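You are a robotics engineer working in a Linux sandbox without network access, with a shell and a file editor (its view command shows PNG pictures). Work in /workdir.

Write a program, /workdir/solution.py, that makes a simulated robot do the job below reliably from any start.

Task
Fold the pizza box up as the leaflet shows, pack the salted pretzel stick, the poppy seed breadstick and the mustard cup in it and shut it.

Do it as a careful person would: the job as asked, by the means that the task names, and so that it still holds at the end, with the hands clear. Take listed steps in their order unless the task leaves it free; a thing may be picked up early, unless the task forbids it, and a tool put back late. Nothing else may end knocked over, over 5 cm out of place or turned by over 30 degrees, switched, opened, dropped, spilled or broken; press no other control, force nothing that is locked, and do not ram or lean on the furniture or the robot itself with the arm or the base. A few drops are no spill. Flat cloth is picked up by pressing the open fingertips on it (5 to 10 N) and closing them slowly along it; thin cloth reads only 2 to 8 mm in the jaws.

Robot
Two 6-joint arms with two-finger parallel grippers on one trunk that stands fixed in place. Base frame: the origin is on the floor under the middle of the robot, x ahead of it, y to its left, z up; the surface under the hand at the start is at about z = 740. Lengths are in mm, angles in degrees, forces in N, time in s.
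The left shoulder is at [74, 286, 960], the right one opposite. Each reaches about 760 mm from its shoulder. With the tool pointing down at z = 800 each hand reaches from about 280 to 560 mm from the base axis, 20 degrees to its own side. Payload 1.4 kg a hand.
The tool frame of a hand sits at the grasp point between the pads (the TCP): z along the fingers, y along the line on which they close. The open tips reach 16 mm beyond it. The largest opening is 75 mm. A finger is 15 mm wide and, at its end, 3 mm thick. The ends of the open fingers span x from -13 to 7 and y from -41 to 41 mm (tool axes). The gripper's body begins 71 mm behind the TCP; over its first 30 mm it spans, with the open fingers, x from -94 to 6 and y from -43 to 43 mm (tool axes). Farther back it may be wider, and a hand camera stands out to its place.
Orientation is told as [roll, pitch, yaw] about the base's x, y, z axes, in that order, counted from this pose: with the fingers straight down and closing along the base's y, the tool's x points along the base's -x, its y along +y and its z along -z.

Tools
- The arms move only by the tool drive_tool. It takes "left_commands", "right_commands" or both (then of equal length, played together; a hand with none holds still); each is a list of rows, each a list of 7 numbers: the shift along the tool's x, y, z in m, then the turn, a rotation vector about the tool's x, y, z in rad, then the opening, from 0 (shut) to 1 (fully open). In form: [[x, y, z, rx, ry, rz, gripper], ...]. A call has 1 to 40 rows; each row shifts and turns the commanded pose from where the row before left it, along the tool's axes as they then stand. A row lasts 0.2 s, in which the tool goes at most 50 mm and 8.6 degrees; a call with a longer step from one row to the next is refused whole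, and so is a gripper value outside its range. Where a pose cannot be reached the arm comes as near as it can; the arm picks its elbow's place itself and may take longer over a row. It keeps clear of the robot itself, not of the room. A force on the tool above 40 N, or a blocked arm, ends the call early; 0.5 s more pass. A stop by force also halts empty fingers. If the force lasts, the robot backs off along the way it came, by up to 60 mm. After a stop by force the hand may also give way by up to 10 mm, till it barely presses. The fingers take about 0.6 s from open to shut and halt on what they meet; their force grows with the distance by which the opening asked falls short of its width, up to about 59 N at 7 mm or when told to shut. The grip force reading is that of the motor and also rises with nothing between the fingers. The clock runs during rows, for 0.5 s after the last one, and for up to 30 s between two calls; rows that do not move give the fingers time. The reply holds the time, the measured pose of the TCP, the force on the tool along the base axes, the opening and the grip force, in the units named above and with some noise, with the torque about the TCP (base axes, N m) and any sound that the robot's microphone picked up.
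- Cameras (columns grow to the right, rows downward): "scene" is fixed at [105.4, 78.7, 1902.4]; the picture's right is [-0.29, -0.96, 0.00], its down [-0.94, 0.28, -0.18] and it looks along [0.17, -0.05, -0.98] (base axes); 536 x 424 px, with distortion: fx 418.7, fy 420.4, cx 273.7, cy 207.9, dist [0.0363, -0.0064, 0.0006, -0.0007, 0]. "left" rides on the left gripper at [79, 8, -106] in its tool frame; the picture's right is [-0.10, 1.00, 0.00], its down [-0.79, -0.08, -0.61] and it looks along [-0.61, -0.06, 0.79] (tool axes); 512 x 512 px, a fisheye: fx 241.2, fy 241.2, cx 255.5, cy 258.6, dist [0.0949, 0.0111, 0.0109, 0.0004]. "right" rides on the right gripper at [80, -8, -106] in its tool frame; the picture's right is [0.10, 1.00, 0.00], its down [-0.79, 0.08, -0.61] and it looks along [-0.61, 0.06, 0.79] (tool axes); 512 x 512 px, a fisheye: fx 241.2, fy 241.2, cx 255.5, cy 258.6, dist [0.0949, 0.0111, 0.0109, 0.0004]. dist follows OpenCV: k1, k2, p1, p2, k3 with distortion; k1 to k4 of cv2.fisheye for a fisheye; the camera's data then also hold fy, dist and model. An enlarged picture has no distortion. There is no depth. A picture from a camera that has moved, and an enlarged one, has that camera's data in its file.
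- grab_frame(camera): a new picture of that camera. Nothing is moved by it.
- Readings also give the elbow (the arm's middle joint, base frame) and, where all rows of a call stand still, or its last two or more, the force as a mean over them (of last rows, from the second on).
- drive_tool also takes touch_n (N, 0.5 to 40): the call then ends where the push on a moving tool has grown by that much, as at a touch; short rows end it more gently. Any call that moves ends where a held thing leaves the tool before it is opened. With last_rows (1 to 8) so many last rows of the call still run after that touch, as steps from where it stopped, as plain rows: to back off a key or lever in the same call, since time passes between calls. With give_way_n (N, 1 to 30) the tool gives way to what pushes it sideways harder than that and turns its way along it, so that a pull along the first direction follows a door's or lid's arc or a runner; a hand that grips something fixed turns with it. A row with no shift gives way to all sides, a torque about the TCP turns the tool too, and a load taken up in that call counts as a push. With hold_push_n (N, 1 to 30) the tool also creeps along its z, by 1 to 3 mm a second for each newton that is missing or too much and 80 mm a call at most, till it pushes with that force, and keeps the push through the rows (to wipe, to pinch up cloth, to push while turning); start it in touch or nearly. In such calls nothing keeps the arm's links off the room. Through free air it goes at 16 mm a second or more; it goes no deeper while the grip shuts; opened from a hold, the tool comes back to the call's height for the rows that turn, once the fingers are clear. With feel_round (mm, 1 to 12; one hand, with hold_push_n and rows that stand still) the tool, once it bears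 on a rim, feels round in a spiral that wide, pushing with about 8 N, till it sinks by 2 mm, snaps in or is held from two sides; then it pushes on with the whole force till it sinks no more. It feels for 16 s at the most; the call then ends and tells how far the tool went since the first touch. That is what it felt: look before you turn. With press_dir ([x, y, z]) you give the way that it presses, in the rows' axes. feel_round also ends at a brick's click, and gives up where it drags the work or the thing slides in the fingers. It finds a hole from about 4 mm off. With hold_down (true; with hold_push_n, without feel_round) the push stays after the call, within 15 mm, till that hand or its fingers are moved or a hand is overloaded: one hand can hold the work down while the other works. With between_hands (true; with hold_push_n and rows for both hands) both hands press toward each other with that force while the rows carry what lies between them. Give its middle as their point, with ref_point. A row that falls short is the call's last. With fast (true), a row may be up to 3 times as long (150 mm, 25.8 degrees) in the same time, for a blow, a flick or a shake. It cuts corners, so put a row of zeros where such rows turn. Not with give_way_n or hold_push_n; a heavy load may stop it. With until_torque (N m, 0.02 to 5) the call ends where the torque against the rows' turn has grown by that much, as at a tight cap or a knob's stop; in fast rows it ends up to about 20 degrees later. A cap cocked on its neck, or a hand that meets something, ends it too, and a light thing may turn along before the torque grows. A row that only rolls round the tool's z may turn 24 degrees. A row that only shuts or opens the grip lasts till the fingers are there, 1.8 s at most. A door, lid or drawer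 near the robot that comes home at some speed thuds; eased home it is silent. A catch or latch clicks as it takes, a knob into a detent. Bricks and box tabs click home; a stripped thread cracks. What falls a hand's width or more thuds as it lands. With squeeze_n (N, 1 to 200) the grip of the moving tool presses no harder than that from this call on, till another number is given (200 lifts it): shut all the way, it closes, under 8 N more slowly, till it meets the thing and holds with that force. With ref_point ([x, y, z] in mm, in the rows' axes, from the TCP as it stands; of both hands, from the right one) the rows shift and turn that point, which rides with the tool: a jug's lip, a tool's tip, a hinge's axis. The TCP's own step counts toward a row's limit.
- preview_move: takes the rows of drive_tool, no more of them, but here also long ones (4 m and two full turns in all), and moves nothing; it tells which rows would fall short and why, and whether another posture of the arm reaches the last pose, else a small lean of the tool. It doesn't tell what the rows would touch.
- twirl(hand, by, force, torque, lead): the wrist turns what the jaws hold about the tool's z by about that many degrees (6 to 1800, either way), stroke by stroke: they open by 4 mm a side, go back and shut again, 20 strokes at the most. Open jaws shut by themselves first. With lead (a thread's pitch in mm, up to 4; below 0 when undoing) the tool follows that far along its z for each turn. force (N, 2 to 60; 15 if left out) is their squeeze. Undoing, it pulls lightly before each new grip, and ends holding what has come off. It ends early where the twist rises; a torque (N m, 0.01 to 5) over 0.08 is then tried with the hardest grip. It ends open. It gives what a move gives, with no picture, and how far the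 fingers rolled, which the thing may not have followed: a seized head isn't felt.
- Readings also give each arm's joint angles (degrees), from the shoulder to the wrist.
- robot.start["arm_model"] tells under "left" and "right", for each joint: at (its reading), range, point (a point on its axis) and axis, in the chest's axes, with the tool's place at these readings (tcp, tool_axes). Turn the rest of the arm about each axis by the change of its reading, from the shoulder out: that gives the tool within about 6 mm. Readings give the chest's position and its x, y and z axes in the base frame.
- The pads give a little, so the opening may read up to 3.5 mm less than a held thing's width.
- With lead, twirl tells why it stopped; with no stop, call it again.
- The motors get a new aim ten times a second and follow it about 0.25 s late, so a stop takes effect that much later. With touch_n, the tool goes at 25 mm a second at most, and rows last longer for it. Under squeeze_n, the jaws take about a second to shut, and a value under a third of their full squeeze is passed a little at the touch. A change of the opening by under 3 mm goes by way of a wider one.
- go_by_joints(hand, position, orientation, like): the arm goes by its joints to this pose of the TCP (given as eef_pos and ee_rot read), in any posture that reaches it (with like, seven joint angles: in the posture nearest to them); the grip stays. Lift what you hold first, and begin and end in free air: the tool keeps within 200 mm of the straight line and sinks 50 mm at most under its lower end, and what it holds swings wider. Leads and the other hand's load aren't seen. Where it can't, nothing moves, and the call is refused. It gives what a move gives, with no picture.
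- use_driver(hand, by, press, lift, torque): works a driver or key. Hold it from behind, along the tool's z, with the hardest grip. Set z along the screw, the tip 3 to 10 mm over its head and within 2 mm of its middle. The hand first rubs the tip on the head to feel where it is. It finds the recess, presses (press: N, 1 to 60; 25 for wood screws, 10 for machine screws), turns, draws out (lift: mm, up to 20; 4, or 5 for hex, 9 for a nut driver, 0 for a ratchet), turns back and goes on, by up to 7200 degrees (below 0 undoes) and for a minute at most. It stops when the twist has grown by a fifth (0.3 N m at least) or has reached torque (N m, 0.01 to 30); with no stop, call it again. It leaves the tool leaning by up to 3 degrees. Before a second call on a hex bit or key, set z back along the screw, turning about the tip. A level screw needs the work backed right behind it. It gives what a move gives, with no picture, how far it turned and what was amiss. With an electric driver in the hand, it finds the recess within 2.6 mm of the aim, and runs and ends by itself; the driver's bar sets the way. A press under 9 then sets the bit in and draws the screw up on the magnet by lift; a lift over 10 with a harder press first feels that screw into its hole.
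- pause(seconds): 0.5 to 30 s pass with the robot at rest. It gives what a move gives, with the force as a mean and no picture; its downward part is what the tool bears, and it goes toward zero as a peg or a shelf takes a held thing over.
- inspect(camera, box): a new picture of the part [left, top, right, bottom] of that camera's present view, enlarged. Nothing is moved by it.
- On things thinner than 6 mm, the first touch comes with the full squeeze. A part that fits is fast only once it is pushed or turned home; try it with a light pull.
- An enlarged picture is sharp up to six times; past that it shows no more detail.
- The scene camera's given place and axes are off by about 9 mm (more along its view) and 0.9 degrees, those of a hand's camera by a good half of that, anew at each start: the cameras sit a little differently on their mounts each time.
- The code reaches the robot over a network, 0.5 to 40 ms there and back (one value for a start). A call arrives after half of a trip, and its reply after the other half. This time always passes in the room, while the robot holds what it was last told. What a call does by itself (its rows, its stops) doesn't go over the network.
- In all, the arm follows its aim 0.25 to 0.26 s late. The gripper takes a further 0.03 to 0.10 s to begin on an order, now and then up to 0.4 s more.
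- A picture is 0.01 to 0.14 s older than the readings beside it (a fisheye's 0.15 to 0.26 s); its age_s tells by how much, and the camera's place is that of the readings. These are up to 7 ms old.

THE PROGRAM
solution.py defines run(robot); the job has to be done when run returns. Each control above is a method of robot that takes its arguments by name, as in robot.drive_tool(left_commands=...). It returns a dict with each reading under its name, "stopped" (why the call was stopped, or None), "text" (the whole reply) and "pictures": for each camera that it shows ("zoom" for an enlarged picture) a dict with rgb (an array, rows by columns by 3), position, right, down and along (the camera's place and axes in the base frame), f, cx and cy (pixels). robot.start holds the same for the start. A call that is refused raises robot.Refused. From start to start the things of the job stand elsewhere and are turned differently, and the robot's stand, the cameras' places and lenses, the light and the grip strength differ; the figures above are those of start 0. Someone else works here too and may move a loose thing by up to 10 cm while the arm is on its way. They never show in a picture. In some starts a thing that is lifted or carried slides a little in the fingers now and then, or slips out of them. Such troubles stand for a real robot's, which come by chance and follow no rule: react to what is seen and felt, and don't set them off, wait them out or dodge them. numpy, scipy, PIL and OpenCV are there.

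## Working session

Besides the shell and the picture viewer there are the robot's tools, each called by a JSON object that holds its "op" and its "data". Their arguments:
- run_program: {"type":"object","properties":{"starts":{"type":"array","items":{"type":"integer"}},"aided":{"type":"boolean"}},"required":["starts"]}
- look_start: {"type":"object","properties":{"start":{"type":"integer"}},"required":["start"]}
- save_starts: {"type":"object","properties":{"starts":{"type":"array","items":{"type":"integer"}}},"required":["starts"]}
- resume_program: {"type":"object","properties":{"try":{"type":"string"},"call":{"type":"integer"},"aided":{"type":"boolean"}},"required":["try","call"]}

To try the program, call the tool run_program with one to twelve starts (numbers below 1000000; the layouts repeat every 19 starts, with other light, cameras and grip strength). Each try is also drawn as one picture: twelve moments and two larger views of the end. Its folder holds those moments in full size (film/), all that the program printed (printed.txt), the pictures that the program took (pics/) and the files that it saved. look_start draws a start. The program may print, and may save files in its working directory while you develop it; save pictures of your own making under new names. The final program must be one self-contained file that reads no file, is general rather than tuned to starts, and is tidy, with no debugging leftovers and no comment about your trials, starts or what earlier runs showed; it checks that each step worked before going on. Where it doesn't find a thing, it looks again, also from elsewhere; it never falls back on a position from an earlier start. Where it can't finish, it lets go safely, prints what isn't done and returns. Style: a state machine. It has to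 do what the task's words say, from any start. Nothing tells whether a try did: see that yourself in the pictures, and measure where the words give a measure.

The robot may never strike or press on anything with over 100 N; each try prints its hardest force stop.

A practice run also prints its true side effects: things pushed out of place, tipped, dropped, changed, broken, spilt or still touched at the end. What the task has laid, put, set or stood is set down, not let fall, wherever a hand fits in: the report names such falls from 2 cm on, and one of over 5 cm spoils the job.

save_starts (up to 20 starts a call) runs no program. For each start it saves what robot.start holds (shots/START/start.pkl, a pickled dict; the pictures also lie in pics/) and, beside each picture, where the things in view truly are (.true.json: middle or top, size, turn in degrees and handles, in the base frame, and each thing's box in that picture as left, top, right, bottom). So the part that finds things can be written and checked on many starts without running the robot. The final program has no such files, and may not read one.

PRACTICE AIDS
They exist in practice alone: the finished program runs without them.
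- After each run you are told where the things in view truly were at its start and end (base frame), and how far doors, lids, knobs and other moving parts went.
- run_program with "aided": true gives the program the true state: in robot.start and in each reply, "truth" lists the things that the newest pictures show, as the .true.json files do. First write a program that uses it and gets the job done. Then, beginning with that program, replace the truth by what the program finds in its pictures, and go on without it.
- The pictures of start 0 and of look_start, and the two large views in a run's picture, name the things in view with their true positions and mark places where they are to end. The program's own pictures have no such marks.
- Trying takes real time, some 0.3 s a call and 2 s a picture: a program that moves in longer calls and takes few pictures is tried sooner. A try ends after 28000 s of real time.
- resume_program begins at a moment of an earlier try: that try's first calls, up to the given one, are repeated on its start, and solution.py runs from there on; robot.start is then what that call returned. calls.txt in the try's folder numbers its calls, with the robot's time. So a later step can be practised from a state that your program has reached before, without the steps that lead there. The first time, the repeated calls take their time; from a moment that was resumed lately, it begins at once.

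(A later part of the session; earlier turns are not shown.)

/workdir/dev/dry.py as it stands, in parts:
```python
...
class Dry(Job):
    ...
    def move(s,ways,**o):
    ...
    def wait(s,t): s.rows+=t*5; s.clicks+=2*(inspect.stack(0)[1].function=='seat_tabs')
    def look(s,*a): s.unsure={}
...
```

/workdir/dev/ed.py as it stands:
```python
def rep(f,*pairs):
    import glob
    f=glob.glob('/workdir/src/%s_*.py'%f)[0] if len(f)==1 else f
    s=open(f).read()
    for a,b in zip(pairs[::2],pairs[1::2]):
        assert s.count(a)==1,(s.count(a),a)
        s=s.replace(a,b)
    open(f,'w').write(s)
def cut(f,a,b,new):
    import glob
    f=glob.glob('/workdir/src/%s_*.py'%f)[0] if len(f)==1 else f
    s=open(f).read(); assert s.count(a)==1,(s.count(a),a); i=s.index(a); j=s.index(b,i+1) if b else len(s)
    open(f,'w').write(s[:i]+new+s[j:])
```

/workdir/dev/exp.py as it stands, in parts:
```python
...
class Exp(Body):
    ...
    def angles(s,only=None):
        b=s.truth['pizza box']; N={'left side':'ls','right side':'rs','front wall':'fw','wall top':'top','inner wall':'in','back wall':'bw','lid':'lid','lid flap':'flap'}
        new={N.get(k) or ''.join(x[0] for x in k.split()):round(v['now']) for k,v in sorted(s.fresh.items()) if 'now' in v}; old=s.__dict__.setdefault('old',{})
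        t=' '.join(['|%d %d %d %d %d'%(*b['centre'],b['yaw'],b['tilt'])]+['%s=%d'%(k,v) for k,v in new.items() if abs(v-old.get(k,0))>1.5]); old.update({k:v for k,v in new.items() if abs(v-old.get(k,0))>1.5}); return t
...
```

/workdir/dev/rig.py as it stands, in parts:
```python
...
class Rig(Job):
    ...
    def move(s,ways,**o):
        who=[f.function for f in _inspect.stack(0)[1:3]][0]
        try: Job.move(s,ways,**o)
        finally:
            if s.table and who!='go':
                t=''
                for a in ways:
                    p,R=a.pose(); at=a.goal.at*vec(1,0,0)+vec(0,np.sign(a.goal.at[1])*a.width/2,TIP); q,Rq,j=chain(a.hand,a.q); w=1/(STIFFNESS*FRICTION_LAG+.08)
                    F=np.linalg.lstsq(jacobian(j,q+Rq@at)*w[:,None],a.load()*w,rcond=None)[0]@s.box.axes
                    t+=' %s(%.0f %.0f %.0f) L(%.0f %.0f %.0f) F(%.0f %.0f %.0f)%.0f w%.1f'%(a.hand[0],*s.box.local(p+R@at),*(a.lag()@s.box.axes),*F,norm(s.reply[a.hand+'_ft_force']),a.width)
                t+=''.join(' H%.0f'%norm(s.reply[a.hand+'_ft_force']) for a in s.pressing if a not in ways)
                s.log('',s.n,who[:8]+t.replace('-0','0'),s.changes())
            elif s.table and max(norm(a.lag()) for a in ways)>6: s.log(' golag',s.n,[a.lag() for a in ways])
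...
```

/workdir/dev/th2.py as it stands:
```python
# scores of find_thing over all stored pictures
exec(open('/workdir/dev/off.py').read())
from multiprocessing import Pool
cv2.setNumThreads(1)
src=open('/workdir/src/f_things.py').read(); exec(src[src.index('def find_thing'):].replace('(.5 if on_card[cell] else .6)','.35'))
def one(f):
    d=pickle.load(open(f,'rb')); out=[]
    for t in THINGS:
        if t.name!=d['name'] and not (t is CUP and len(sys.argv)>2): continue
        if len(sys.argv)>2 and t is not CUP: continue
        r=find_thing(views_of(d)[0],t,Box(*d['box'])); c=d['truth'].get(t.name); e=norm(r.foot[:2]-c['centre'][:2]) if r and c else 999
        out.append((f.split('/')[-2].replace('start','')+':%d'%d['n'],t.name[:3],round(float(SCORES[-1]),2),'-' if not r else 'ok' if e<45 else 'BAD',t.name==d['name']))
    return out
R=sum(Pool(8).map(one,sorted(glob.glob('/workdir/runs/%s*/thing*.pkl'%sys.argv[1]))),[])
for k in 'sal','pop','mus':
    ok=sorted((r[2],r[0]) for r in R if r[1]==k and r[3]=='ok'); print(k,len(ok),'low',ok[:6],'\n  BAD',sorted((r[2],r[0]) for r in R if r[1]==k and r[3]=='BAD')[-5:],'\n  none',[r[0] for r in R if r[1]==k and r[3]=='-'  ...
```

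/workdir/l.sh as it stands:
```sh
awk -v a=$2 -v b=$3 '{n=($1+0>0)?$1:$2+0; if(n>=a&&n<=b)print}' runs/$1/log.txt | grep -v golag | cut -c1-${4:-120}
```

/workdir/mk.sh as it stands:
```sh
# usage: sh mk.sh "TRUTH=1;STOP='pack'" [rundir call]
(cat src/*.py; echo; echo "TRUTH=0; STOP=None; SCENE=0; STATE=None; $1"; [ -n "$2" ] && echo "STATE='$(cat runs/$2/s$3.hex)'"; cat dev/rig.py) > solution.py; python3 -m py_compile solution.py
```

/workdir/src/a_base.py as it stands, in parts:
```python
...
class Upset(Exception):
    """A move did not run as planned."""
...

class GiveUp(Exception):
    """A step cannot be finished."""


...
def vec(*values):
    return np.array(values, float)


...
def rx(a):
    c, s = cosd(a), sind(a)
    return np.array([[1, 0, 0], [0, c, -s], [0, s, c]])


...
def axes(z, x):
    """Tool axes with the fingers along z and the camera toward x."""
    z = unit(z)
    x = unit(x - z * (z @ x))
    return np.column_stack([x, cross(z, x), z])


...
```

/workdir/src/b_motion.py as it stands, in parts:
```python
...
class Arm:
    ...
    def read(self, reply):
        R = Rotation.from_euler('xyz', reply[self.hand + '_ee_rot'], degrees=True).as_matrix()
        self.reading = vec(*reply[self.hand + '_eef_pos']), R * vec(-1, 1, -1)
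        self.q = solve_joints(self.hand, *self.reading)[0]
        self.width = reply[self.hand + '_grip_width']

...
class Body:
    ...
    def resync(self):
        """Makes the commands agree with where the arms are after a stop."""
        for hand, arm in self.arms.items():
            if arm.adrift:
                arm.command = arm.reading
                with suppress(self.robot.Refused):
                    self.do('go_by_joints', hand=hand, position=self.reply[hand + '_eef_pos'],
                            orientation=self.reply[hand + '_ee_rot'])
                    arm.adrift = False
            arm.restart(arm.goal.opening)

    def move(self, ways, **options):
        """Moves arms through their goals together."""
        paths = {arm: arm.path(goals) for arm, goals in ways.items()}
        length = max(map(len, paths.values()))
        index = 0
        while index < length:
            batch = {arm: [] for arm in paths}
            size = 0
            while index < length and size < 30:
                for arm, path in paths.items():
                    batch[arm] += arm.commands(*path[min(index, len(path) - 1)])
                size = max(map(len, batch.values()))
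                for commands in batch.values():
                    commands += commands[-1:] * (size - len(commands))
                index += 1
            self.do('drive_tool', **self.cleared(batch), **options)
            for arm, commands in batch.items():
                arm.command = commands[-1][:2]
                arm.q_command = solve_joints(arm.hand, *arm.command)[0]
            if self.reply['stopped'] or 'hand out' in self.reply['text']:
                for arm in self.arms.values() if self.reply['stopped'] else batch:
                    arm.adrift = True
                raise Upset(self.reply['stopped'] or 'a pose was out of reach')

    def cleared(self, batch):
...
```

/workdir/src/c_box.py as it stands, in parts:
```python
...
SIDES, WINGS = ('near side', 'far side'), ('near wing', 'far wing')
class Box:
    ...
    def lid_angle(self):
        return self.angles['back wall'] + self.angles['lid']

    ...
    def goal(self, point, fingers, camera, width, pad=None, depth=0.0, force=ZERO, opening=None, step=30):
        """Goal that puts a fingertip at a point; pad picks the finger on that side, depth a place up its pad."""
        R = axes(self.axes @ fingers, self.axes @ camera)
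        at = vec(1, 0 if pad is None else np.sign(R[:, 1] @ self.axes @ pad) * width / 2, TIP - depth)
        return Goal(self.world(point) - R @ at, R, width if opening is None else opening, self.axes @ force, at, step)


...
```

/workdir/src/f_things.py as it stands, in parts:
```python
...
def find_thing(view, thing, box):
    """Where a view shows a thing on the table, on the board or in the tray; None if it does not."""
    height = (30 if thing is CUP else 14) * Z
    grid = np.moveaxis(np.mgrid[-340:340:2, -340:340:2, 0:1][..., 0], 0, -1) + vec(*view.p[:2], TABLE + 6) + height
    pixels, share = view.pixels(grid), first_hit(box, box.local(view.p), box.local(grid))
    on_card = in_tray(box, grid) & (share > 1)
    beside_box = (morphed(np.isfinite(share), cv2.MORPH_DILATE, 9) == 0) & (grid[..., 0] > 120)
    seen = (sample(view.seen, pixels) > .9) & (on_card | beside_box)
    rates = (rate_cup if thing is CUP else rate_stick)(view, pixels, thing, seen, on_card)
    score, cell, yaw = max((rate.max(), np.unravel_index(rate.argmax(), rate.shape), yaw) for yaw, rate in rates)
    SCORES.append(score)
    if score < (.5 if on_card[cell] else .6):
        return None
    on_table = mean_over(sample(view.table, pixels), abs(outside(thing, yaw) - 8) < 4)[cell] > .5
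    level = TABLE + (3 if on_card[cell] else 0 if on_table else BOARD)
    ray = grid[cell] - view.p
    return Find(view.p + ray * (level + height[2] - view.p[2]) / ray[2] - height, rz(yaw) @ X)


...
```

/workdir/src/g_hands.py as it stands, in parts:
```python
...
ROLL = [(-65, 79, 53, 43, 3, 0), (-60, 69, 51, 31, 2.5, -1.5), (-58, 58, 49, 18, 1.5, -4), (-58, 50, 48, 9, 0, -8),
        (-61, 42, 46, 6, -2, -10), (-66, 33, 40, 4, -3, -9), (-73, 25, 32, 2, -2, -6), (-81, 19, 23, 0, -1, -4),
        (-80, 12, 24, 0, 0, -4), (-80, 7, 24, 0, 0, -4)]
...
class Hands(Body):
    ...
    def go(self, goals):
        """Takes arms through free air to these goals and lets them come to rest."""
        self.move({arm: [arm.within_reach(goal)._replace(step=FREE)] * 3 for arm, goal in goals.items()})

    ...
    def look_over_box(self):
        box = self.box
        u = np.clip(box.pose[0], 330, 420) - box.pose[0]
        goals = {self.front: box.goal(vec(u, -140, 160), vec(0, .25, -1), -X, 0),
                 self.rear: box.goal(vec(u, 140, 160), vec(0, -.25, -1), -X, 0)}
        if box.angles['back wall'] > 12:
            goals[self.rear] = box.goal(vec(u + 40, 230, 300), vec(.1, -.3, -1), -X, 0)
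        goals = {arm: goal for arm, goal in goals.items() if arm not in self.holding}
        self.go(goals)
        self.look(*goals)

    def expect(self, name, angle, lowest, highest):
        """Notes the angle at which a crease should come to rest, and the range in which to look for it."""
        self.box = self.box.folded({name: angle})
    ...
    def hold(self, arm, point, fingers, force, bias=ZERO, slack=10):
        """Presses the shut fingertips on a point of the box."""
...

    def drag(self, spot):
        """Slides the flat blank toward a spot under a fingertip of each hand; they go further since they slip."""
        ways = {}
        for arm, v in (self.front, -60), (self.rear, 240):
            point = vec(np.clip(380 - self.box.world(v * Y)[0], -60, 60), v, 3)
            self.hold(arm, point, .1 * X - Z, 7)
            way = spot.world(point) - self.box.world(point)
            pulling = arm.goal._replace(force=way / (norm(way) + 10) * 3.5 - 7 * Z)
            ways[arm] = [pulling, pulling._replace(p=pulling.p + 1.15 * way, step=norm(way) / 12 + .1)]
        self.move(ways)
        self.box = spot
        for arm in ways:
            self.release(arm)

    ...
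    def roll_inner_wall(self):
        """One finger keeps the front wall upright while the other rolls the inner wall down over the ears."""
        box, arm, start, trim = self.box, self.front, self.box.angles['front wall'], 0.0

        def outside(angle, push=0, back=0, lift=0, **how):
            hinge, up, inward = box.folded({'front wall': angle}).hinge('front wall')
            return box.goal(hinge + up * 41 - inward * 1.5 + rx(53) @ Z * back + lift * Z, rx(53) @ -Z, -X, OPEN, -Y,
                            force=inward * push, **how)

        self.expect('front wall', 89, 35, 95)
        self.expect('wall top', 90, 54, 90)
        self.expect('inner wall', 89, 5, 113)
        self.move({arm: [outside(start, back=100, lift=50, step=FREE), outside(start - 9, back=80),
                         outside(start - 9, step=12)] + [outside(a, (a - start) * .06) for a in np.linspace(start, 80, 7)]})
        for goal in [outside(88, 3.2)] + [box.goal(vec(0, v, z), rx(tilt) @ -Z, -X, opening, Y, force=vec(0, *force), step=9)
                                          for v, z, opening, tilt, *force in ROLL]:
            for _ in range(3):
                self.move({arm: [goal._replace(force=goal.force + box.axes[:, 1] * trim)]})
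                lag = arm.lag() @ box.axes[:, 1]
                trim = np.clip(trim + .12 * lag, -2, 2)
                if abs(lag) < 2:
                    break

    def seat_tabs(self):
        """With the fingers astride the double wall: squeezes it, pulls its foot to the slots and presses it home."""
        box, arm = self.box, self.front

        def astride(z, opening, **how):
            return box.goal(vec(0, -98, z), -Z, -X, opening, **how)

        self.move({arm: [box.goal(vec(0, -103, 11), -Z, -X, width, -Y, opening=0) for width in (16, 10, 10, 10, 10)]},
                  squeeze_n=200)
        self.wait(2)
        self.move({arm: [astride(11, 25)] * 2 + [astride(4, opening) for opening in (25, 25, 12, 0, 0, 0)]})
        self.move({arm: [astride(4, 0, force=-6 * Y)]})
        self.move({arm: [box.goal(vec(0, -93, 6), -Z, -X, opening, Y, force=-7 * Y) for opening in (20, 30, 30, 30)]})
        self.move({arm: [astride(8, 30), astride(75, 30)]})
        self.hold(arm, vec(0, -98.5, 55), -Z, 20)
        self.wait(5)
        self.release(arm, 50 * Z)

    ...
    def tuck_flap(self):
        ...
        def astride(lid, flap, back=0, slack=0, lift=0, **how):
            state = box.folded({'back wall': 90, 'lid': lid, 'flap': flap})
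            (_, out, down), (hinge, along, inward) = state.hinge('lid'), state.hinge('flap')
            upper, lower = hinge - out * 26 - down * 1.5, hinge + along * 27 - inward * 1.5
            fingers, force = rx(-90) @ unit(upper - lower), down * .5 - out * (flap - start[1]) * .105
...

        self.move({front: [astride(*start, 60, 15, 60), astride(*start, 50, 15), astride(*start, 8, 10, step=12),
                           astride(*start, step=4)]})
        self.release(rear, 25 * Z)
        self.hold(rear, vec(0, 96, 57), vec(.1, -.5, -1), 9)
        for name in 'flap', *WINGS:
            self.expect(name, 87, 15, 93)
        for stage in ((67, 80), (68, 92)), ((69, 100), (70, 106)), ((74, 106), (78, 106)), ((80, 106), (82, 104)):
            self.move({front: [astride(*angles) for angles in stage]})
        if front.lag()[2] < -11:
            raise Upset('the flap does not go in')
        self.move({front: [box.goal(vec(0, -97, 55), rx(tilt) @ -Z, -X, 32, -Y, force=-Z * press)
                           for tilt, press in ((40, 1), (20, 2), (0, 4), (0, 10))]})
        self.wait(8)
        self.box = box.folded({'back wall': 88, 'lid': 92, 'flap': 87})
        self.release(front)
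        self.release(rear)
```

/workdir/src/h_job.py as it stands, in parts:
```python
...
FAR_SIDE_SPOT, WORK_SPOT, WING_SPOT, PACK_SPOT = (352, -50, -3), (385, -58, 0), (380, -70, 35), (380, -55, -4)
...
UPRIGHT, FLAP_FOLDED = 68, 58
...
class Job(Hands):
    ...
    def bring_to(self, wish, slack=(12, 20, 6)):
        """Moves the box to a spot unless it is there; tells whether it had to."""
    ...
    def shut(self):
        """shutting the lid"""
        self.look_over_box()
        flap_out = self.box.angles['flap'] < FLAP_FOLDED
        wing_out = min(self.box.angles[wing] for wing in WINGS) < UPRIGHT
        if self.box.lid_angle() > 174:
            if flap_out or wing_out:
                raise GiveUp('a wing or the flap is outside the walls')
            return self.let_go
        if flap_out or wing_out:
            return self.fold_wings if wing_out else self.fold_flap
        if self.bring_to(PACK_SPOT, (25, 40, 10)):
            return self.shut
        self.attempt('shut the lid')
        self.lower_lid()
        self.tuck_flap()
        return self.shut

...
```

```bash
cd /workdir && sh l.sh 086_start35 345 367 105 | grep -v '!!' | sed -E 's/ (ffe|nfe|fs|ns)=[0-9]+//g; s/ H[0-9]+//'; echo ...; sh l.sh 086_start35 412 436 105 | grep -v '!!'| sed -E 's/ (ffe|nfe|fs|ns)=[0-9]+//g; s/ H[0-9]+//'; echo ...; sh l.sh 086_start35 479 486 105 | grep -v '!!'| sed -E 's/ (ffe|nfe|fs|ns)=[0-9]+//g; s/ H[0-9]+//'; grep -h "look.* fw=" runs/086_start{22,36}/log.txt | cut -c1-90
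```

```text
 345 roll_inn r(-2 -57 63) L(2 -1 -5) F(0 2 -6)8 w49.0 top=67 in=10
 347 roll_inn r(-1 -55 59) L(1 -2 -9) F(0 0 -12)12 w49.0 in=18
 349 roll_inn r(-1 -57 49) L(1 0 1) F(0 -1 -9)10 w49.0 fw=91 top=82 in=16
 351 roll_inn r(0 -61 46) L(0 0 -4) F(0 -3 -12)13 w45.8 fw=87 top=86 in=20
 353 roll_inn r(0 -64 45) L(0 -1 -12) F(0 -3 -14)14 w42.0 top=81 in=30
 355 roll_inn r(-1 -78 19) L(1 5 6) F(0 -3 -4)5 w32.2 fw=89 top=97 in=55
 357 roll_inn r(-1 -76 19) L(1 4 7) F(0 -2 -4)6 w32.2 
 359 roll_inn r(-1 -75 18) L(1 3 7) F(0 -2 -3)4 w32.2 
 361 roll_inn r(-3 -78 18) L(3 -1 1) F(0 -1 -4)2 w26.3 in=59
UPSET 361 Upset('stopped in row 1 (right hand): the held thing left the tool; the commanded pose is now t
 365 recover l(-12 70 11) L(0 3 -4) F(0 0 -12)2 w0.0 top=95
UPSET 365 Upset('stopped in row 2 (right hand): the held thing left the tool; the commanded pose is now t
...
 412 roll_inn r(-1 -73 18) L(1 7 15) F(0 -1 -3)3 w39.8 
 414 roll_inn r(-1 -74 17) L(1 7 16) F(0 -1 -3)3 w39.7 
 416 roll_inn r(-1 -72 16) L(1 -1 9) F(0 -1 -2)4 w32.0 
 418 roll_inn r(-1 -81 14) L(1 0 5) F(0 1 -2)6 w22.9 top=93 in=68
 420 roll_inn r(-1 -78 12) L(1 -1 0) F(0 2 -5)4 w24.8 fw=90 in=66
 422 roll_inn r(-1 -79 14) L(1 0 -7) F(0 2 -8)3 w26.4 
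UPSET 422 Upset('stopped in row 1 (right hand): the held thing left the tool; the commanded pose is now t
 426 recover l(-12 73 5) L(0 -1 1) F(0 0 -10)11 w0.0 
 428 recover r(0 -88 13) L(0 -3 0) F(0 -1 0)1 w44.4 fw=88 top=86 in=57
 430 release r(0 -81 74) L(1 -7 19) F(1 -2 9)10 w46.8 bw=16 fw=82 top=54 in=73 box=(373, 
 432 recover l(-12 64 14) L(0 9 -7) F(0 1 -12)12 w0.0 
 434 release l(-17 76 54) L(2 18 29) F(-2 13 12)1 w0.0 bw=0 fw=53 in=42 box=(376, -41,
UPSET 434 Upset('stopped in row 8 (right hand): the held thing left the tool; the commanded pose is now t
...
 479 roll_inn r(0 -72 16) L(0 -1 9) F(0 -1 -2)2 w31.8 top=74 in=77
 481 roll_inn r(0 -80 15) L(0 -1 4) F(0 1 -2)6 w23.2 top=81 in=81
 483 roll_inn r(0 -77 10) L(0 -2 2) F(0 1 -3)9 w26.9 top=84 in=74
 485 roll_inn r(0 -78 11) L(0 0 -4) F(0 2 -6)2 w26.9 
UPSET 485 Upset('stopped in row 1 (right hand): the held thing left the tool; the commanded pose is now t
 look 278 [396.6 -60.3 2.9] fw=19 ERR [8.4 -10.9 -1.5] | 
 look 305 [397. -61.6 2.8] fw=39 top=53 ERR [8.6 -11.8 -1.5] top+3 | 
 look 325 [386.3 28.6 -179.7] fw=19 ERR [-9.9 -5.4 -0.1] fbe+4 | 
 look 352 [386.5 29.1 -179.6] fw=37 top=53 ERR [-9.3 -5.1 -0. ] fbe+4 top+3 ffe-3 | 
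```

```bash
cd /workdir && cat > e.py <<'E'
exec(open('dev/ed.py').read())
rep('a','class GiveUp(Exception):','''class Slip(Upset):
    """What lay between the fingers has left them."""


class GiveUp(Exception):''')
rep('b',"                    arm.adrift = False\n","                    arm.adrift = bool(self.reply['stopped'])\n",
"""                raise Upset(self.reply['stopped'] or 'a pose was out of reach')
""","""                reason = self.reply['stopped'] or 'a pose was out of reach'
                raise (Slip if 'left the tool' in reason else Upset)(reason)
""")
rep('f',"if score < (.5 if on_card[cell] else .6):","if score < .5:")
rep('dev/th2.py',"'(.5 if on_card[cell] else .6)','.35'","'score < .5','score < .35'")
rep('g',"(-81, 19, 23, 0, -1, -4)","(-80, 19, 24, 0, -1, -4)",
"""        self.go(goals)
        self.look(*goals)
""","""        self.go(goals)
        if not self.holding and any(arm.adrift for arm in goals):
            self.resync()
        self.look(*goals)
""",
"    def drag(self, spot):",'''    def persist(self, goals, **options):
        """Moves the front hand on even where springy card leaves its fingers, while the rear hand holds the box."""
        ways, pressing = {self.front: goals}, self.rear.goal
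        for _ in range(3):
            with suppress(Slip):
                return self.move(ways, **options)
            self.resync()
            ways[self.rear] = [pressing]
        return self.move(ways, **options)

    def drag(self, spot):''',
"""                self.move({arm: [goal._replace(force=goal.force + box.axes[:, 1] * trim)]})
                lag = arm.lag() @ box.axes[:, 1]
                trim = np.clip(trim + .12 * lag, -2, 2)
""","""                self.persist([goal._replace(force=goal.force + box.axes[:, 1] * trim)])
                _, lag, ahead = arm.lag() @ box.axes
                if ahead > 5:
                    break
                trim = np.clip(trim + .12 * lag, -2, 2)
""",
"            self.move({front: [astride(*angles) for angles in stage]})","            self.persist([astride(*angles) for angles in stage])",
"""        self.move({front: [box.goal(vec(0, -97, 55), rx(tilt) @ -Z, -X, 32, -Y, force=-Z * press)
                           for tilt, press in ((40, 1), (20, 2), (0, 4), (0, 10))]})""",
"""        self.persist([box.goal(vec(0, -97, 55), rx(tilt) @ -Z, -X, 32, -Y, force=-Z * press)
                      for tilt, press in ((40, 1), (20, 2), (0, 4), (0, 10))])""")
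cut('g',"        self.move({arm: [box.goal(vec(0, -103, 11)","        self.hold(arm, vec(0, -98.5",'''        self.persist([box.goal(vec(0, -103, 11), -Z, -X, width, -Y, opening=0) for width in (16, 10, 10, 10, 10)],
                     squeeze_n=200)
        self.wait(2)
        self.persist([astride(11, 25)] * 2 + [astride(4, opening) for opening in (25, 25, 12, 0, 0, 0)])
        self.persist([astride(4, 0, force=-6 * Y)])
        self.persist([box.goal(vec(0, -93, 6), -Z, -X, opening, Y, force=-7 * Y) for opening in (20, 30, 30, 30)])
        self.persist([astride(8, 30), astride(75, 30)])
''')
cut('h',"        flap_out = ","        if self.bring_to(PACK_SPOT, (25, 40, 10)):\n            return self.shut",'''        flap, wing = self.box.angles['flap'], min(self.box.angles[wing] for wing in WINGS)
        if self.box.lid_angle() > 174:
            if min(flap, wing) < 35:
                raise GiveUp('a wing or the flap lies on top of a wall')
            return self.let_go
        if wing < UPRIGHT:
            return self.fold_wings
        if flap < FLAP_FOLDED:
            return self.fold_flap
''')
rep('dev/rig.py',"who=[f.function for f in _inspect.stack(0)[1:3]][0]","who=[f.function for f in _inspect.stack(0)[1:3] if f.function!='persist'][0]")
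E
python3 e.py; python3 dev/dry.py 2>&1 | grep -v "{}" | grep -v "{'sight_from .': ([^)]*)}" | cut -c1-200; sh mk.sh "SCENE=1"; sh l.sh 086_start22 640 656 130
```

```text
 640 tuck_fla r(-1 -75 73) L(1 1 4) F(0 3 -1)6 w34.2 H10 flap=101 lid=83 fbe=89
 642 tuck_fla r(-1 -75 64) L(1 -1 1) F(0 3 -1)3 w35.3 H11 flap=103 lid=85
 644 tuck_fla r(2 -91 47) L(-2 -6 8) F(0 -1 -6)9 w31.9 H10 flap=86 lid=94 fs=90
 647 release r(2 -90 123) L(0 -2 0) F(0 0 -1)3 w32.2 H10 
 649 release l(-1 96 137) L(-1 0 -5) F(0 -1 -2)3 w0.0 
 look 654 [379.8 -55.7 -4.3] bw=88 lid=89 flap=87 nW=76 fW=62 ERR [8.4 -11.9 -1.7] in-4 top+4 lid-6 fW-27 nW-12 fbe+7 nbe+3 | ns=9
```

{"op": "run_program", "data": {"starts": [38,39,40,41,42,43,44,45], "aided": true}}

```text
start 38: the program ran to its end; ended at 785 s after 657 calls; force stops 0; side effects: none; picture: runs/087_start38/film.png
truly, at the start (base frame, mm): pizza box middle [384.0, -91.0, 741.0], turned -15.0 degrees; salted pretzel stick middle [489.0, -443.0, 766.0], turned -85.0 degrees; pizza box inside top [385.0, -90.0, 743.0], turned -15.0 degrees; poppy seed breadstick middle [420.0, -447.0, 766.0], turned -90.0 degrees; mustard cup middle [282.0, 421.0, 755.0], turned -100.0 degrees; pizza box left back ear middle [298.0, 62.0, 741.0], turned to 0.0 degrees (shut 90.0, open 0.0); pizza box left side middle [266.0, -60.0, 741.0], turned to 0.0 degrees (shut 90.0, open 0.0); pizza box back wall middle [416.0, 32.0, 741.0], turned to -0.0 degrees (shut 90.0, open 0.0); pizza box inner wall middle [338.0, -270.0, 741.0], turned to 0.0 degrees (shut 90.0, open 0.0); pizza box wall top middle [345.0, -242.0, 741.0], turned to -0.0 degrees (shut 90.0, open 0.0); pizza box front wall middle [352.0, -214.0, 741.0],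 turned to -0.0 degrees (shut 90.0, open 0.0); pizza box left front ear middle [234.0, -184.0, 741.0], turned to -0.0 degrees (shut 90.0, open 0.0); pizza box left lid wing middle [340.0, 182.0, 741.0], turned to 0.0 degrees (shut 90.0, open 0.0); pizza box right front ear middle [470.0, -245.0, 741.0], turned to -0.0 degrees (shut 90.0, open 0.0); pizza box lid middle [447.0, 150.0, 741.0], turned to 0.0 degrees (shut 90.0, open 0.0); pizza box right back ear middle [534.0, 1.0, 741.0], turned to 0.0 degrees (shut 90.0, open 0.0)
truly, at the end (base frame, mm): pizza box middle [377.0, -53.0, 741.0], turned -4.0 degrees; pizza box inside top [377.0, -51.0, 743.0], turned -4.0 degrees; white serving board middle [454.0, -445.0, 746.0], turned -177.0 degrees; pizza box wall top middle [371.0, -151.0, 793.0], turned to 86.8 degrees (shut 90.0, open 0.0); pizza box front wall middle [371.0, -154.0, 767.0], turned to 89.5 degrees (shut 90.0, open 0.0); pizza box inner wall middle [371.0, -147.0, 768.0], turned to 92.6 degrees (shut 90.0, open 0.0); pizza box lid flap middle [371.0, -143.0, 770.0], turned to 86.8 degrees (shut 90.0, open 0.0)
truly, parts that move: pizza box left back ear turns from 90 (shut) to 0 (open) degrees: 0 at the start, -4.5 to 155.1 on the way, 89.5 at the end; pizza box left side turns from 90 (shut) to 0 (open) degrees: 0 at the start, 0 to 136.8 on the way, 89.3 at the end; pizza box back wall turns from 90 (shut) to 0 (open) degrees: -0 at the start, -3.5 to 90.5 on the way, 87.5 at the end; pizza box inner wall turns from 90 (shut) to 0 (open) degrees: 0 at the start, 0 to 109 on the way, 92.6 at the end; pizza box wall top turns from 90 (shut) to 0 (open) degrees: -0 at the start, -0 to 97.3 on the way, 86.8 at the end; pizza box front wall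 turns from 90 (shut) to 0 (open) degrees: -0 at the start, -0 to 93.4 on the way, 89.5 at the end; pizza box left front ear turns from 90 (shut) to 0 (open) degrees: -0 at the start, -4.5 to 140.3 on the way, 89.6 at the end; pizza box left lid wing turns from 90 (shut) to 0 (open) degrees: 0 at the start, 0 to 150.8 on the way, 88.4 at the end
dict_values([1, 7, 4, 4, 2, 3, 2, 4, 2]) t 785 cpu 47 clicks 2

start 39: the program ran to its end; ended at 855 s after 684 calls; force stops 0; side effects: none; picture: runs/087_start39/film.png
truly, at the start (base frame, mm): pizza box middle [328.0, -178.0, 741.0], turned 3.0 degrees; salted pretzel stick middle [377.0, -477.0, 766.0], turned 18.0 degrees; pizza box inside top [328.0, -176.0, 743.0], turned 3.0 degrees; poppy seed breadstick middle [396.0, -544.0, 766.0], turned 13.0 degrees; mustard cup middle [423.0, 388.0, 755.0], turned -149.0 degrees; pizza box back wall middle [322.0, -51.0, 741.0], turned to -0.0 degrees (shut 90.0, open 0.0); pizza box lid middle [317.0, 71.0, 741.0], turned to 0.0 degrees (shut 90.0, open 0.0); pizza box left back ear middle [201.0, -57.0, 741.0], turned to 0.0 degrees (shut 90.0, open 0.0); pizza box left lid wing middle [204.0, 69.0, 741.0], turned to 0.0 degrees (shut 90.0, open 0.0); pizza box inner wall middle [337.0, -362.0, 741.0], turned to 0.0 degrees (shut 90.0, open 0.0); pizza box wall top middle [336.0, -334.0, 741.0], turned to -0.0 degrees (shut 90.0, open 0.0); pizza box left front ear middle [213.0, -311.0, 741.0], turned to -0.0 degrees (shut 90.0, open 0.0); pizza box front wall middle [335.0, -305.0, 741.0], turned to -0.0 degrees (shut 90.0, open 0.0); pizza box right lid wing middle [429.0, 80.0, 741.0], turned to 0.0 degrees (shut 90.0, open 0.0);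 pizza box right back ear middle [444.0, -45.0, 741.0], turned to 0.0 degrees (shut 90.0, open 0.0); pizza box lid flap middle [311.0, 189.0, 741.0], turned to 0.0 degrees (shut 90.0, open 0.0)
truly, at the end (base frame, mm): pizza box middle [394.0, -55.0, 741.0], turned -4.0 degrees; pizza box inside top [394.0, -53.0, 743.0], turned -4.0 degrees; white serving board middle [386.0, -511.0, 746.0], turned -74.0 degrees; pizza box wall top middle [387.0, -153.0, 793.0], turned to 87.3 degrees (shut 90.0, open 0.0); pizza box front wall middle [387.0, -157.0, 767.0], turned to 89.4 degrees (shut 90.0, open 0.0); pizza box inner wall middle [387.0, -150.0, 768.0], turned to 91.9 degrees (shut 90.0, open 0.0); pizza box lid flap middle [388.0, -145.0, 772.0], turned to 87.3 degrees (shut 90.0, open 0.0)
truly, parts that move: pizza box back wall turns from 90 (shut) to 0 (open) degrees: -0 at the start, -3.2 to 90.6 on the way, 87.5 at the end; pizza box lid turns from 90 (shut) to 0 (open) degrees: 0 at the start, -1.8 to 92.3 on the way, 92.3 at the end; pizza box left back ear turns from 90 (shut) to 0 (open) degrees: 0 at the start, -0.2 to 158.2 on the way, 89.4 at the end; pizza box left lid wing turns from 90 (shut) to 0 (open) degrees: 0 at the start, -0.3 to 149.3 on the way, 88.1 at the end; pizza box inner wall turns from 90 (shut) to 0 (open) degrees: 0 at the start, 0 to 109.1 on the way, 91.9 at the end; pizza box wall top turns from 90 (shut) to 0 (open) degrees: -0 at the start, -0 to 96.8 on the way, 87.3 at the end; pizza box left front ear turns from 90 (shut) to 0 (open) degrees: -0 at the start, -0.2 to 139.8 on the way, 89.6 at the end; pizza box front wall turns from 90 (shut) to 0 (open) degrees: -0 at the start, -0 to 92.9 on the way, 89.4 at the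 end
dict_values([1, 8, 4, 4, 2, 3, 2, 4, 2]) t 856 cpu 50 clicks 2

start 40: the program ran to its end; ended at 857 s after 718 calls; force stops 1, the hardest at 40 N; side effects: none; picture: runs/087_start40/film.png
truly, at the start (base frame, mm): pizza box middle [516.0, -2.0, 741.0], turned 11.0 degrees; salted pretzel stick middle [402.0, -337.0, 766.0], turned 35.0 degrees; pizza box inside top [515.0, -1.0, 743.0], turned 11.0 degrees; poppy seed breadstick middle [440.0, -396.0, 766.0], turned 30.0 degrees; mustard cup middle [508.0, 462.0, 755.0], turned -117.0 degrees; pizza box left front ear middle [419.0, -150.0, 741.0], turned to -0.0 degrees (shut 90.0, open 0.0); pizza box left side middle [395.0, -25.0, 741.0], turned to 0.0 degrees (shut 90.0, open 0.0); pizza box lid flap middle [448.0, 358.0, 741.0], turned to 0.0 degrees (shut 90.0, open 0.0); pizza box front wall middle [539.0, -128.0, 741.0], turned to -0.0 degrees (shut 90.0, open 0.0); pizza box wall top middle [544.0, -156.0, 741.0], turned to -0.0 degrees (shut 90.0, open 0.0); white serving board middle [421.0, -367.0, 746.0], turned -57.0 degrees; pizza box inner wall middle [550.0, -184.0, 741.0], turned to 0.0 degrees (shut 90.0, open 0.0); pizza box left lid wing middle [359.0, 225.0, 741.0], turned to 0.0 degrees (shut 90.0, open 0.0); pizza box lid middle [470.0, 243.0, 741.0], turned to 0.0 degrees (shut 90.0, open 0.0); pizza box left back ear middle [372.0, 100.0, 741.0], turned to 0.0 degrees (shut 90.0, open 0.0); pizza box right front ear middle [659.0, -105.0, 741.0], turned to -0.0 degrees (shut 90.0, open 0.0)
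truly, at the end (base frame, mm): pizza box middle [374.0, -61.0, 741.0], turned -5.0 degrees; pizza box inside top [374.0, -59.0, 743.0], turned -5.0 degrees; white serving board middle [421.0, -366.0, 746.0], turned -57.0 degrees; pizza box wall top middle [365.0, -159.0, 793.0], turned to 88.5 degrees (shut 90.0, open 0.0); pizza box front wall middle [365.0, -162.0, 767.0], turned to 89.4 degrees (shut 90.0, open 0.0); pizza box inner wall middle [365.0, -155.0, 768.0], turned to 90.7 degrees (shut 90.0, open 0.0); pizza box lid flap middle [366.0, -150.0, 770.0], turned to 86.8 degrees (shut 90.0, open 0.0)
truly, parts that move: pizza box left front ear turns from 90 (shut) to 0 (open) degrees: -0 at the start, -4.8 to 137.4 on the way, 89.6 at the end; pizza box left side turns from 90 (shut) to 0 (open) degrees: 0 at the start, 0 to 136.9 on the way, 89.3 at the end; pizza box lid flap turns from 90 (shut) to 0 (open) degrees: 0 at the start, -20.4 to 119.5 on the way, 86.8 at the end; pizza box front wall turns from 90 (shut) to 0 (open) degrees: -0 at the start, -0 to 92.9 on the way, 89.4 at the end; pizza box wall top turns from 90 (shut) to 0 (open) degrees: -0 at the start, -0 to 92 on the way, 88.5 at the end; pizza box inner wall turns from 90 (shut) to 0 (open) degrees: 0 at the start, 0 to 110.6 on the way, 90.7 at the end; pizza box left lid wing turns from 90 (shut) to 0 (open) degrees: 0 at the start, 0 to 150.1 on the way, 88.3 at the end; pizza box lid turns from 90 (shut) to 0 (open) degrees: 0 at the start, -2 to 92.9 on the way, 92.9 at the end
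UPSET 395 stopped in row 2 (left hand): the force on the tool passed its limit at 40 N (the readings
dict_values([1, 7, 4, 6, 2, 3, 2, 4, 2]) t 857 cpu 51 clicks 2

start 41: the program ran to its end; ended at 743 s after 629 calls; force stops 0; side effects: none; picture: runs/087_start41/film.png
truly, at the start (base frame, mm): pizza box middle [342.0, -55.0, 741.0], turned 10.0 degrees; salted pretzel stick middle [351.0, -489.0, 766.0], turned -177.0 degrees; pizza box inside top [342.0, -53.0, 743.0], turned 10.0 degrees; poppy seed breadstick middle [349.0, -419.0, 766.0], turned 178.0 degrees; mustard cup middle [303.0, 441.0, 755.0], turned -153.0 degrees; pizza box inner wall middle [374.0, -236.0, 741.0], turned to 0.0 degrees (shut 90.0, open 0.0); pizza box wall top middle [369.0, -209.0, 741.0], turned to -0.0 degrees (shut 90.0, open 0.0); pizza box front wall middle [364.0, -180.0, 741.0], turned to -0.0 degrees (shut 90.0, open 0.0); pizza box left front ear middle [244.0, -201.0, 741.0], turned to -0.0 degrees (shut 90.0, open 0.0); pizza box lid flap middle [279.0, 307.0, 741.0], turned to 0.0 degrees (shut 90.0, open 0.0); pizza box right front ear middle [484.0, -159.0, 741.0], turned to -0.0 degrees (shut 90.0, open 0.0); pizza box left side middle [222.0, -76.0, 741.0], turned to 0.0 degrees (shut 90.0, open 0.0); pizza box lid middle [299.0, 191.0, 741.0], turned to 0.0 degrees (shut 90.0, open 0.0); white serving board middle [350.0, -454.0, 746.0], turned 91.0 degrees; pizza box right lid wing middle [409.0, 214.0, 741.0], turned to 0.0 degrees (shut 90.0, open 0.0); pizza box left lid wing middle [188.0, 175.0, 741.0], turned to 0.0 degrees (shut 90.0, open 0.0)
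truly, at the end (base frame, mm): pizza box middle [372.0, -47.0, 741.0], turned -3.0 degrees; pizza box inside top [372.0, -45.0, 743.0], turned -3.0 degrees; white serving board middle [350.0, -454.0, 746.0], turned 91.0 degrees; pizza box wall top middle [367.0, -145.0, 793.0], turned to 87.8 degrees (shut 90.0, open 0.0); pizza box front wall middle [367.0, -149.0, 767.0], turned to 89.4 degrees (shut 90.0, open 0.0); pizza box inner wall middle [367.0, -141.0, 768.0], turned to 91.4 degrees (shut 90.0, open 0.0); pizza box lid flap middle [367.0, -137.0, 770.0], turned to 86.9 degrees (shut 90.0, open 0.0)
truly, parts that move: pizza box inner wall turns from 90 (shut) to 0 (open) degrees: 0 at the start, 0 to 110.3 on the way, 91.4 at the end; pizza box wall top turns from 90 (shut) to 0 (open) degrees: -0 at the start, -0 to 97 on the way, 87.8 at the end; pizza box front wall turns from 90 (shut) to 0 (open) degrees: -0 at the start, -0 to 92.9 on the way, 89.4 at the end; pizza box left front ear turns from 90 (shut) to 0 (open) degrees: -0 at the start, -3.1 to 140.5 on the way, 89.6 at the end; pizza box lid flap turns from 90 (shut) to 0 (open) degrees: 0 at the start, -20.1 to 120.1 on the way, 86.9 at the end; pizza box right front ear turns from 90 (shut) to 0 (open) degrees: -0 at the start, -6.6 to 147.5 on the way, 89.6 at the end; pizza box left side turns from 90 (shut) to 0 (open) degrees: 0 at the start, 0 to 136 on the way, 89.3 at the end; pizza box lid turns from 90 (shut) to 0 (open) degrees: 0 at the start, -2.4 to 92.9 on the way, 92.8 at the end
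dict_values([1, 6, 3, 4, 2, 3, 2, 4, 2]) t 743 cpu 47 clicks 2

start 42: the program ran to its end; ended at 752 s after 636 calls; force stops 0; side effects: none; picture: runs/087_start42/film.png
truly, at the start (base frame, mm): pizza box middle [390.0, -101.0, 741.0], turned 3.0 degrees; salted pretzel stick middle [427.0, -522.0, 766.0], turned -149.0 degrees; pizza box inside top [390.0, -99.0, 743.0], turned 3.0 degrees; poppy seed breadstick middle [393.0, -461.0, 766.0], turned -154.0 degrees; mustard cup middle [472.0, 352.0, 755.0], turned 97.0 degrees; pizza box left back ear middle [262.0, 19.0, 741.0], turned to 0.0 degrees (shut 90.0, open 0.0); pizza box back wall middle [383.0, 26.0, 741.0], turned to -0.0 degrees (shut 90.0, open 0.0); pizza box left lid wing middle [265.0, 145.0, 741.0], turned to 0.0 degrees (shut 90.0, open 0.0); pizza box left side middle [268.0, -108.0, 741.0], turned to 0.0 degrees (shut 90.0, open 0.0); pizza box lid middle [377.0, 148.0, 741.0], turned to 0.0 degrees (shut 90.0, open 0.0); pizza box right back ear middle [505.0, 32.0, 741.0], turned to 0.0 degrees (shut 90.0, open 0.0); pizza box right lid wing middle [489.0, 157.0, 741.0], turned to 0.0 degrees (shut 90.0, open 0.0); white serving board middle [410.0, -492.0, 746.0], turned 119.0 degrees; pizza box lid flap middle [370.0, 265.0, 741.0], turned to 0.0 degrees (shut 90.0, open 0.0); pizza box left front ear middle [275.0, -235.0, 741.0], turned to -0.0 degrees (shut 90.0, open 0.0); pizza box right side middle [512.0, -95.0, 741.0], turned to 0.0 degrees (shut 90.0, open 0.0)
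truly, at the end (base frame, mm): pizza box middle [389.0, -52.0, 741.0], turned -3.0 degrees; pizza box inside top [389.0, -50.0, 743.0], turned -3.0 degrees; white serving board middle [409.0, -491.0, 746.0], turned 119.0 degrees; pizza box wall top middle [384.0, -150.0, 793.0], turned to 86.7 degrees (shut 90.0, open 0.0); pizza box left front ear middle [316.0, -147.0, 767.0], turned to 89.6 degrees (shut 90.0, open 0.0); pizza box front wall middle [384.0, -154.0, 767.0], turned to 89.4 degrees (shut 90.0, open 0.0); pizza box inner wall middle [384.0, -147.0, 768.0], turned to 92.5 degrees (shut 90.0, open 0.0); pizza box lid flap middle [384.0, -142.0, 765.0], turned to 85.5 degrees (shut 90.0, open 0.0)
truly, parts that move: pizza box left back ear turns from 90 (shut) to 0 (open) degrees: 0 at the start, -2.5 to 155.7 on the way, 89.5 at the end; pizza box back wall turns from 90 (shut) to 0 (open) degrees: -0 at the start, -3.4 to 90.5 on the way, 87.7 at the end; pizza box left lid wing turns from 90 (shut) to 0 (open) degrees: 0 at the start, 0 to 150.2 on the way, 88.4 at the end; pizza box left side turns from 90 (shut) to 0 (open) degrees: 0 at the start, 0 to 135.7 on the way, 89.6 at the end; pizza box lid turns from 90 (shut) to 0 (open) degrees: 0 at the start, -1.9 to 94.4 on the way, 94.3 at the end; pizza box right back ear turns from 90 (shut) to 0 (open) degrees: 0 at the start, -8.8 to 162.7 on the way, 89.5 at the end; pizza box right lid wing turns from 90 (shut) to 0 (open) degrees: 0 at the start, -0.6 to 150.5 on the way, 88.3 at the end; pizza box lid flap turns from 90 (shut) to 0 (open) degrees: 0 at the start, -21.5 to 120 on the way, 85.5 at the end
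dict_values([1, 6, 4, 4, 2, 3, 2, 4, 2]) t 752 cpu 48 clicks 2

start 43: the program ran to its end; ended at 987 s after 835 calls; force stops 0; side effects: none; picture: runs/087_start43/film.png
truly, at the start (base frame, mm): pizza box middle [478.0, -25.0, 741.0], turned -26.0 degrees; salted pretzel stick middle [498.0, -445.0, 766.0], turned -164.0 degrees; pizza box inside top [479.0, -23.0, 743.0], turned -26.0 degrees; poppy seed breadstick middle [481.0, -377.0, 766.0], turned -169.0 degrees; mustard cup middle [523.0, 475.0, 755.0], turned 107.0 degrees; pizza box left front ear middle [313.0, -86.0, 741.0], turned to -0.0 degrees (shut 90.0, open 0.0); pizza box left side middle [369.0, 29.0, 741.0], turned to 0.0 degrees (shut 90.0, open 0.0); pizza box inner wall middle [397.0, -191.0, 741.0], turned to 0.0 degrees (shut 90.0, open 0.0); pizza box wall top middle [410.0, -165.0, 741.0], turned to -0.0 degrees (shut 90.0, open 0.0); pizza box front wall middle [423.0, -139.0, 741.0], turned to -0.0 degrees (shut 90.0, open 0.0); pizza box left back ear middle [425.0, 143.0, 741.0], turned to 0.0 degrees (shut 90.0, open 0.0); pizza box right front ear middle [532.0, -193.0, 741.0], turned to -0.0 degrees (shut 90.0, open 0.0); pizza box back wall middle [534.0, 89.0, 741.0], turned to -0.0 degrees (shut 90.0, open 0.0); pizza box left lid wing middle [489.0, 251.0, 741.0], turned to 0.0 degrees (shut 90.0, open 0.0); pizza box right side middle [588.0, -79.0, 741.0], turned to 0.0 degrees (shut 90.0, open 0.0); white serving board middle [489.0, -411.0, 746.0], turned 104.0 degrees
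truly, at the end (base frame, mm): pizza box middle [367.0, -59.0, 741.0], turned -5.0 degrees; pizza box inside top [367.0, -58.0, 743.0], turned -5.0 degrees; white serving board middle [489.0, -411.0, 746.0], turned 104.0 degrees; pizza box wall top middle [358.0, -157.0, 792.0], turned to 91.5 degrees (shut 90.0, open 0.0); pizza box front wall middle [358.0, -161.0, 767.0], turned to 89.4 degrees (shut 90.0, open 0.0); pizza box inner wall middle [358.0, -154.0, 767.0], turned to 87.7 degrees (shut 90.0, open 0.0); pizza box lid flap middle [359.0, -149.0, 772.0], turned to 87.2 degrees (shut 90.0, open 0.0)
truly, parts that move: pizza box left front ear turns from 90 (shut) to 0 (open) degrees: -0 at the start, -3.2 to 139.2 on the way, 89.6 at the end; pizza box left side turns from 90 (shut) to 0 (open) degrees: 0 at the start, 0 to 136.1 on the way, 89.4 at the end; pizza box inner wall turns from 90 (shut) to 0 (open) degrees: 0 at the start, -2.1 to 109.5 on the way, 87.7 at the end; pizza box wall top turns from 90 (shut) to 0 (open) degrees: -0 at the start, -0 to 106.6 on the way, 91.5 at the end; pizza box front wall turns from 90 (shut) to 0 (open) degrees: -0 at the start, -0 to 93.5 on the way, 89.4 at the end; pizza box left back ear turns from 90 (shut) to 0 (open) degrees: 0 at the start, -3.2 to 153.5 on the way, 89.4 at the end; pizza box right front ear turns from 90 (shut) to 0 (open) degrees: -0 at the start, -5.8 to 145.9 on the way, 89.6 at the end; pizza box back wall turns from 90 (shut) to 0 (open) degrees: -0 at the start, -3.2 to 90.5 on the way, 87.5 at the end
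UPSET 702 stopped in row 6 (right hand): the held thing left the tool; the commanded pose is now the
dict_values([1, 14, 4, 4, 2, 3, 2, 5, 2]) t 987 cpu 64 clicks 2

start 44: the program ran to its end; ended at 939 s after 803 calls; force stops 0; side effects: none; picture: runs/087_start44/film.png
truly, at the start (base frame, mm): pizza box middle [475.0, -68.0, 741.0], turned 11.0 degrees; salted pretzel stick middle [445.0, -466.0, 766.0], turned -161.0 degrees; pizza box inside top [475.0, -67.0, 743.0], turned 11.0 degrees; poppy seed breadstick middle [425.0, -399.0, 766.0], turned -166.0 degrees; mustard cup middle [480.0, 383.0, 755.0], turned 0.0 degrees; pizza box left back ear middle [330.0, 32.0, 741.0], turned to 0.0 degrees (shut 90.0, open 0.0); pizza box left lid wing middle [315.0, 157.0, 741.0], turned to 0.0 degrees (shut 90.0, open 0.0); pizza box left front ear middle [381.0, -218.0, 741.0], turned to -0.0 degrees (shut 90.0, open 0.0); pizza box left side middle [355.0, -93.0, 741.0], turned to 0.0 degrees (shut 90.0, open 0.0); pizza box back wall middle [450.0, 56.0, 741.0], turned to -0.0 degrees (shut 90.0, open 0.0); pizza box lid middle [425.0, 176.0, 741.0], turned to 0.0 degrees (shut 90.0, open 0.0); pizza box front wall middle [500.0, -193.0, 741.0], turned to -0.0 degrees (shut 90.0, open 0.0); pizza box wall top middle [506.0, -221.0, 741.0], turned to -0.0 degrees (shut 90.0, open 0.0); pizza box inner wall middle [512.0, -249.0, 741.0], turned to 0.0 degrees (shut 90.0, open 0.0); white serving board middle [435.0, -433.0, 746.0], turned 107.0 degrees; pizza box lid flap middle [402.0, 291.0, 741.0], turned to 0.0 degrees (shut 90.0, open 0.0)
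truly, at the end (base frame, mm): pizza box middle [393.0, -60.0, 741.0], turned -5.0 degrees; salted pretzel stick middle [442.0, -58.0, 757.0], turned -95.0 degrees; pizza box inside top [393.0, -59.0, 743.0], turned -5.0 degrees; poppy seed breadstick middle [393.0, -56.0, 757.0], turned -96.0 degrees; mustard cup middle [336.0, -53.0, 758.0], turned 20.0 degrees; white serving board middle [434.0, -432.0, 746.0], turned 107.0 degrees; pizza box wall top middle [384.0, -158.0, 793.0], turned to 84.3 degrees (shut 90.0, open 0.0); pizza box front wall middle [384.0, -162.0, 767.0], turned to 89.5 degrees (shut 90.0, open 0.0); pizza box inner wall middle [384.0, -155.0, 768.0], turned to 94.8 degrees (shut 90.0, open 0.0)
truly, parts that move: pizza box left back ear turns from 90 (shut) to 0 (open) degrees: 0 at the start, -3.9 to 153.3 on the way, 90 at the end; pizza box left lid wing turns from 90 (shut) to 0 (open) degrees: 0 at the start, 0 to 149.3 on the way, 86.9 at the end; pizza box left front ear turns from 90 (shut) to 0 (open) degrees: -0 at the start, -3.9 to 138.9 on the way, 89.6 at the end; pizza box left side turns from 90 (shut) to 0 (open) degrees: 0 at the start, 0 to 136.5 on the way, 89 at the end; pizza box back wall turns from 90 (shut) to 0 (open) degrees: -0 at the start, -3.5 to 90.5 on the way, 50.7 at the end; pizza box lid turns from 90 (shut) to 0 (open) degrees: 0 at the start, -3.6 to 83.9 on the way, 50.3 at the end; pizza box front wall turns from 90 (shut) to 0 (open) degrees: -0 at the start, -0 to 93.6 on the way, 89.5 at the end; pizza box wall top turns from 90 (shut) to 0 (open) degrees: -0 at the start, -0 to 96.3 on the way, 84.3 at the end
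UPSET 634 the box is not in sight
UPSET 696 the left hand did not land where it should
UPSET 741 the flap does not go in
UPSET 764 the lid does not follow
Not done from shutting the lid on: could not shut the lid.
dict_values([1, 7, 4, 5, 2, 3, 2, 4, 7]) t 939 cpu 62 clicks 2

start 45: the program ran to its end; ended at 792 s after 642 calls; force stops 0; side effects: none; picture: runs/087_start45/film.png
truly, at the start (base frame, mm): pizza box middle [317.0, -1.0, 741.0], turned -177.0 degrees; salted pretzel stick middle [325.0, -538.0, 766.0], turned -107.0 degrees; pizza box inside top [317.0, -3.0, 743.0], turned -177.0 degrees; poppy seed breadstick middle [259.0, -516.0, 766.0], turned -112.0 degrees; mustard cup middle [292.0, 266.0, 755.0], turned 135.0 degrees; pizza box right side middle [195.0, -7.0, 741.0], turned to 0.0 degrees (shut 90.0, open 0.0); pizza box back wall middle [323.0, -128.0, 741.0], turned to -0.0 degrees (shut 90.0, open 0.0); pizza box right back ear middle [201.0, -133.0, 741.0], turned to 0.0 degrees (shut 90.0, open 0.0); pizza box front wall middle [310.0, 126.0, 741.0], turned to -0.0 degrees (shut 90.0, open 0.0); pizza box right front ear middle [189.0, 121.0, 741.0], turned to -0.0 degrees (shut 90.0, open 0.0); pizza box left side middle [439.0, 5.0, 741.0], turned to 0.0 degrees (shut 90.0, open 0.0); pizza box wall top middle [309.0, 155.0, 741.0], turned to -0.0 degrees (shut 90.0, open 0.0); white serving board middle [292.0, -527.0, 746.0], turned 161.0 degrees; pizza box left back ear middle [445.0, -122.0, 741.0], turned to 0.0 degrees (shut 90.0, open 0.0); pizza box inner wall middle [308.0, 183.0, 741.0], turned to 0.0 degrees (shut 90.0, open 0.0); pizza box left front ear middle [432.0, 132.0, 741.0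], turned to -0.0 degrees (shut 90.0, open 0.0)
truly, at the end (base frame, mm): pizza box middle [383.0, 55.0, 741.0], turned -176.0 degrees; pizza box inside top [384.0, 54.0, 743.0], turned -176.0 degrees; white serving board middle [292.0, -527.0, 746.0], turned 161.0 degrees; pizza box wall top middle [377.0, 154.0, 793.0], turned to 86.6 degrees (shut 90.0, open 0.0); pizza box front wall middle [377.0, 157.0, 767.0], turned to 89.4 degrees (shut 90.0, open 0.0); pizza box inner wall middle [377.0, 150.0, 768.0], turned to 92.6 degrees (shut 90.0, open 0.0); pizza box lid flap middle [378.0, 145.0, 771.0], turned to 87.1 degrees (shut 90.0, open 0.0)
truly, parts that move: pizza box right side turns from 90 (shut) to 0 (open) degrees: 0 at the start, 0 to 135.8 on the way, 89.3 at the end; pizza box back wall turns from 90 (shut) to 0 (open) degrees: -0 at the start, -3.5 to 90.5 on the way, 87.5 at the end; pizza box right back ear turns from 90 (shut) to 0 (open) degrees: 0 at the start, -2.8 to 154.3 on the way, 89.5 at the end; pizza box front wall turns from 90 (shut) to 0 (open) degrees: -0 at the start, -0 to 92.1 on the way, 89.4 at the end; pizza box right front ear turns from 90 (shut) to 0 (open) degrees: -0 at the start, -2.8 to 139.9 on the way, 89.6 at the end; pizza box left side turns from 90 (shut) to 0 (open) degrees: 0 at the start, 0 to 139.5 on the way, 89.3 at the end; pizza box wall top turns from 90 (shut) to 0 (open) degrees: -0 at the start, -0 to 100.6 on the way, 86.6 at the end; pizza box left back ear turns from 90 (shut) to 0 (open) degrees: 0 at the start, -9.4 to 163.7 on the way, 89.5 at the end
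dict_values([1, 6, 3, 5, 2, 3, 2, 4, 2]) t 792 cpu 49 clicks 2
```

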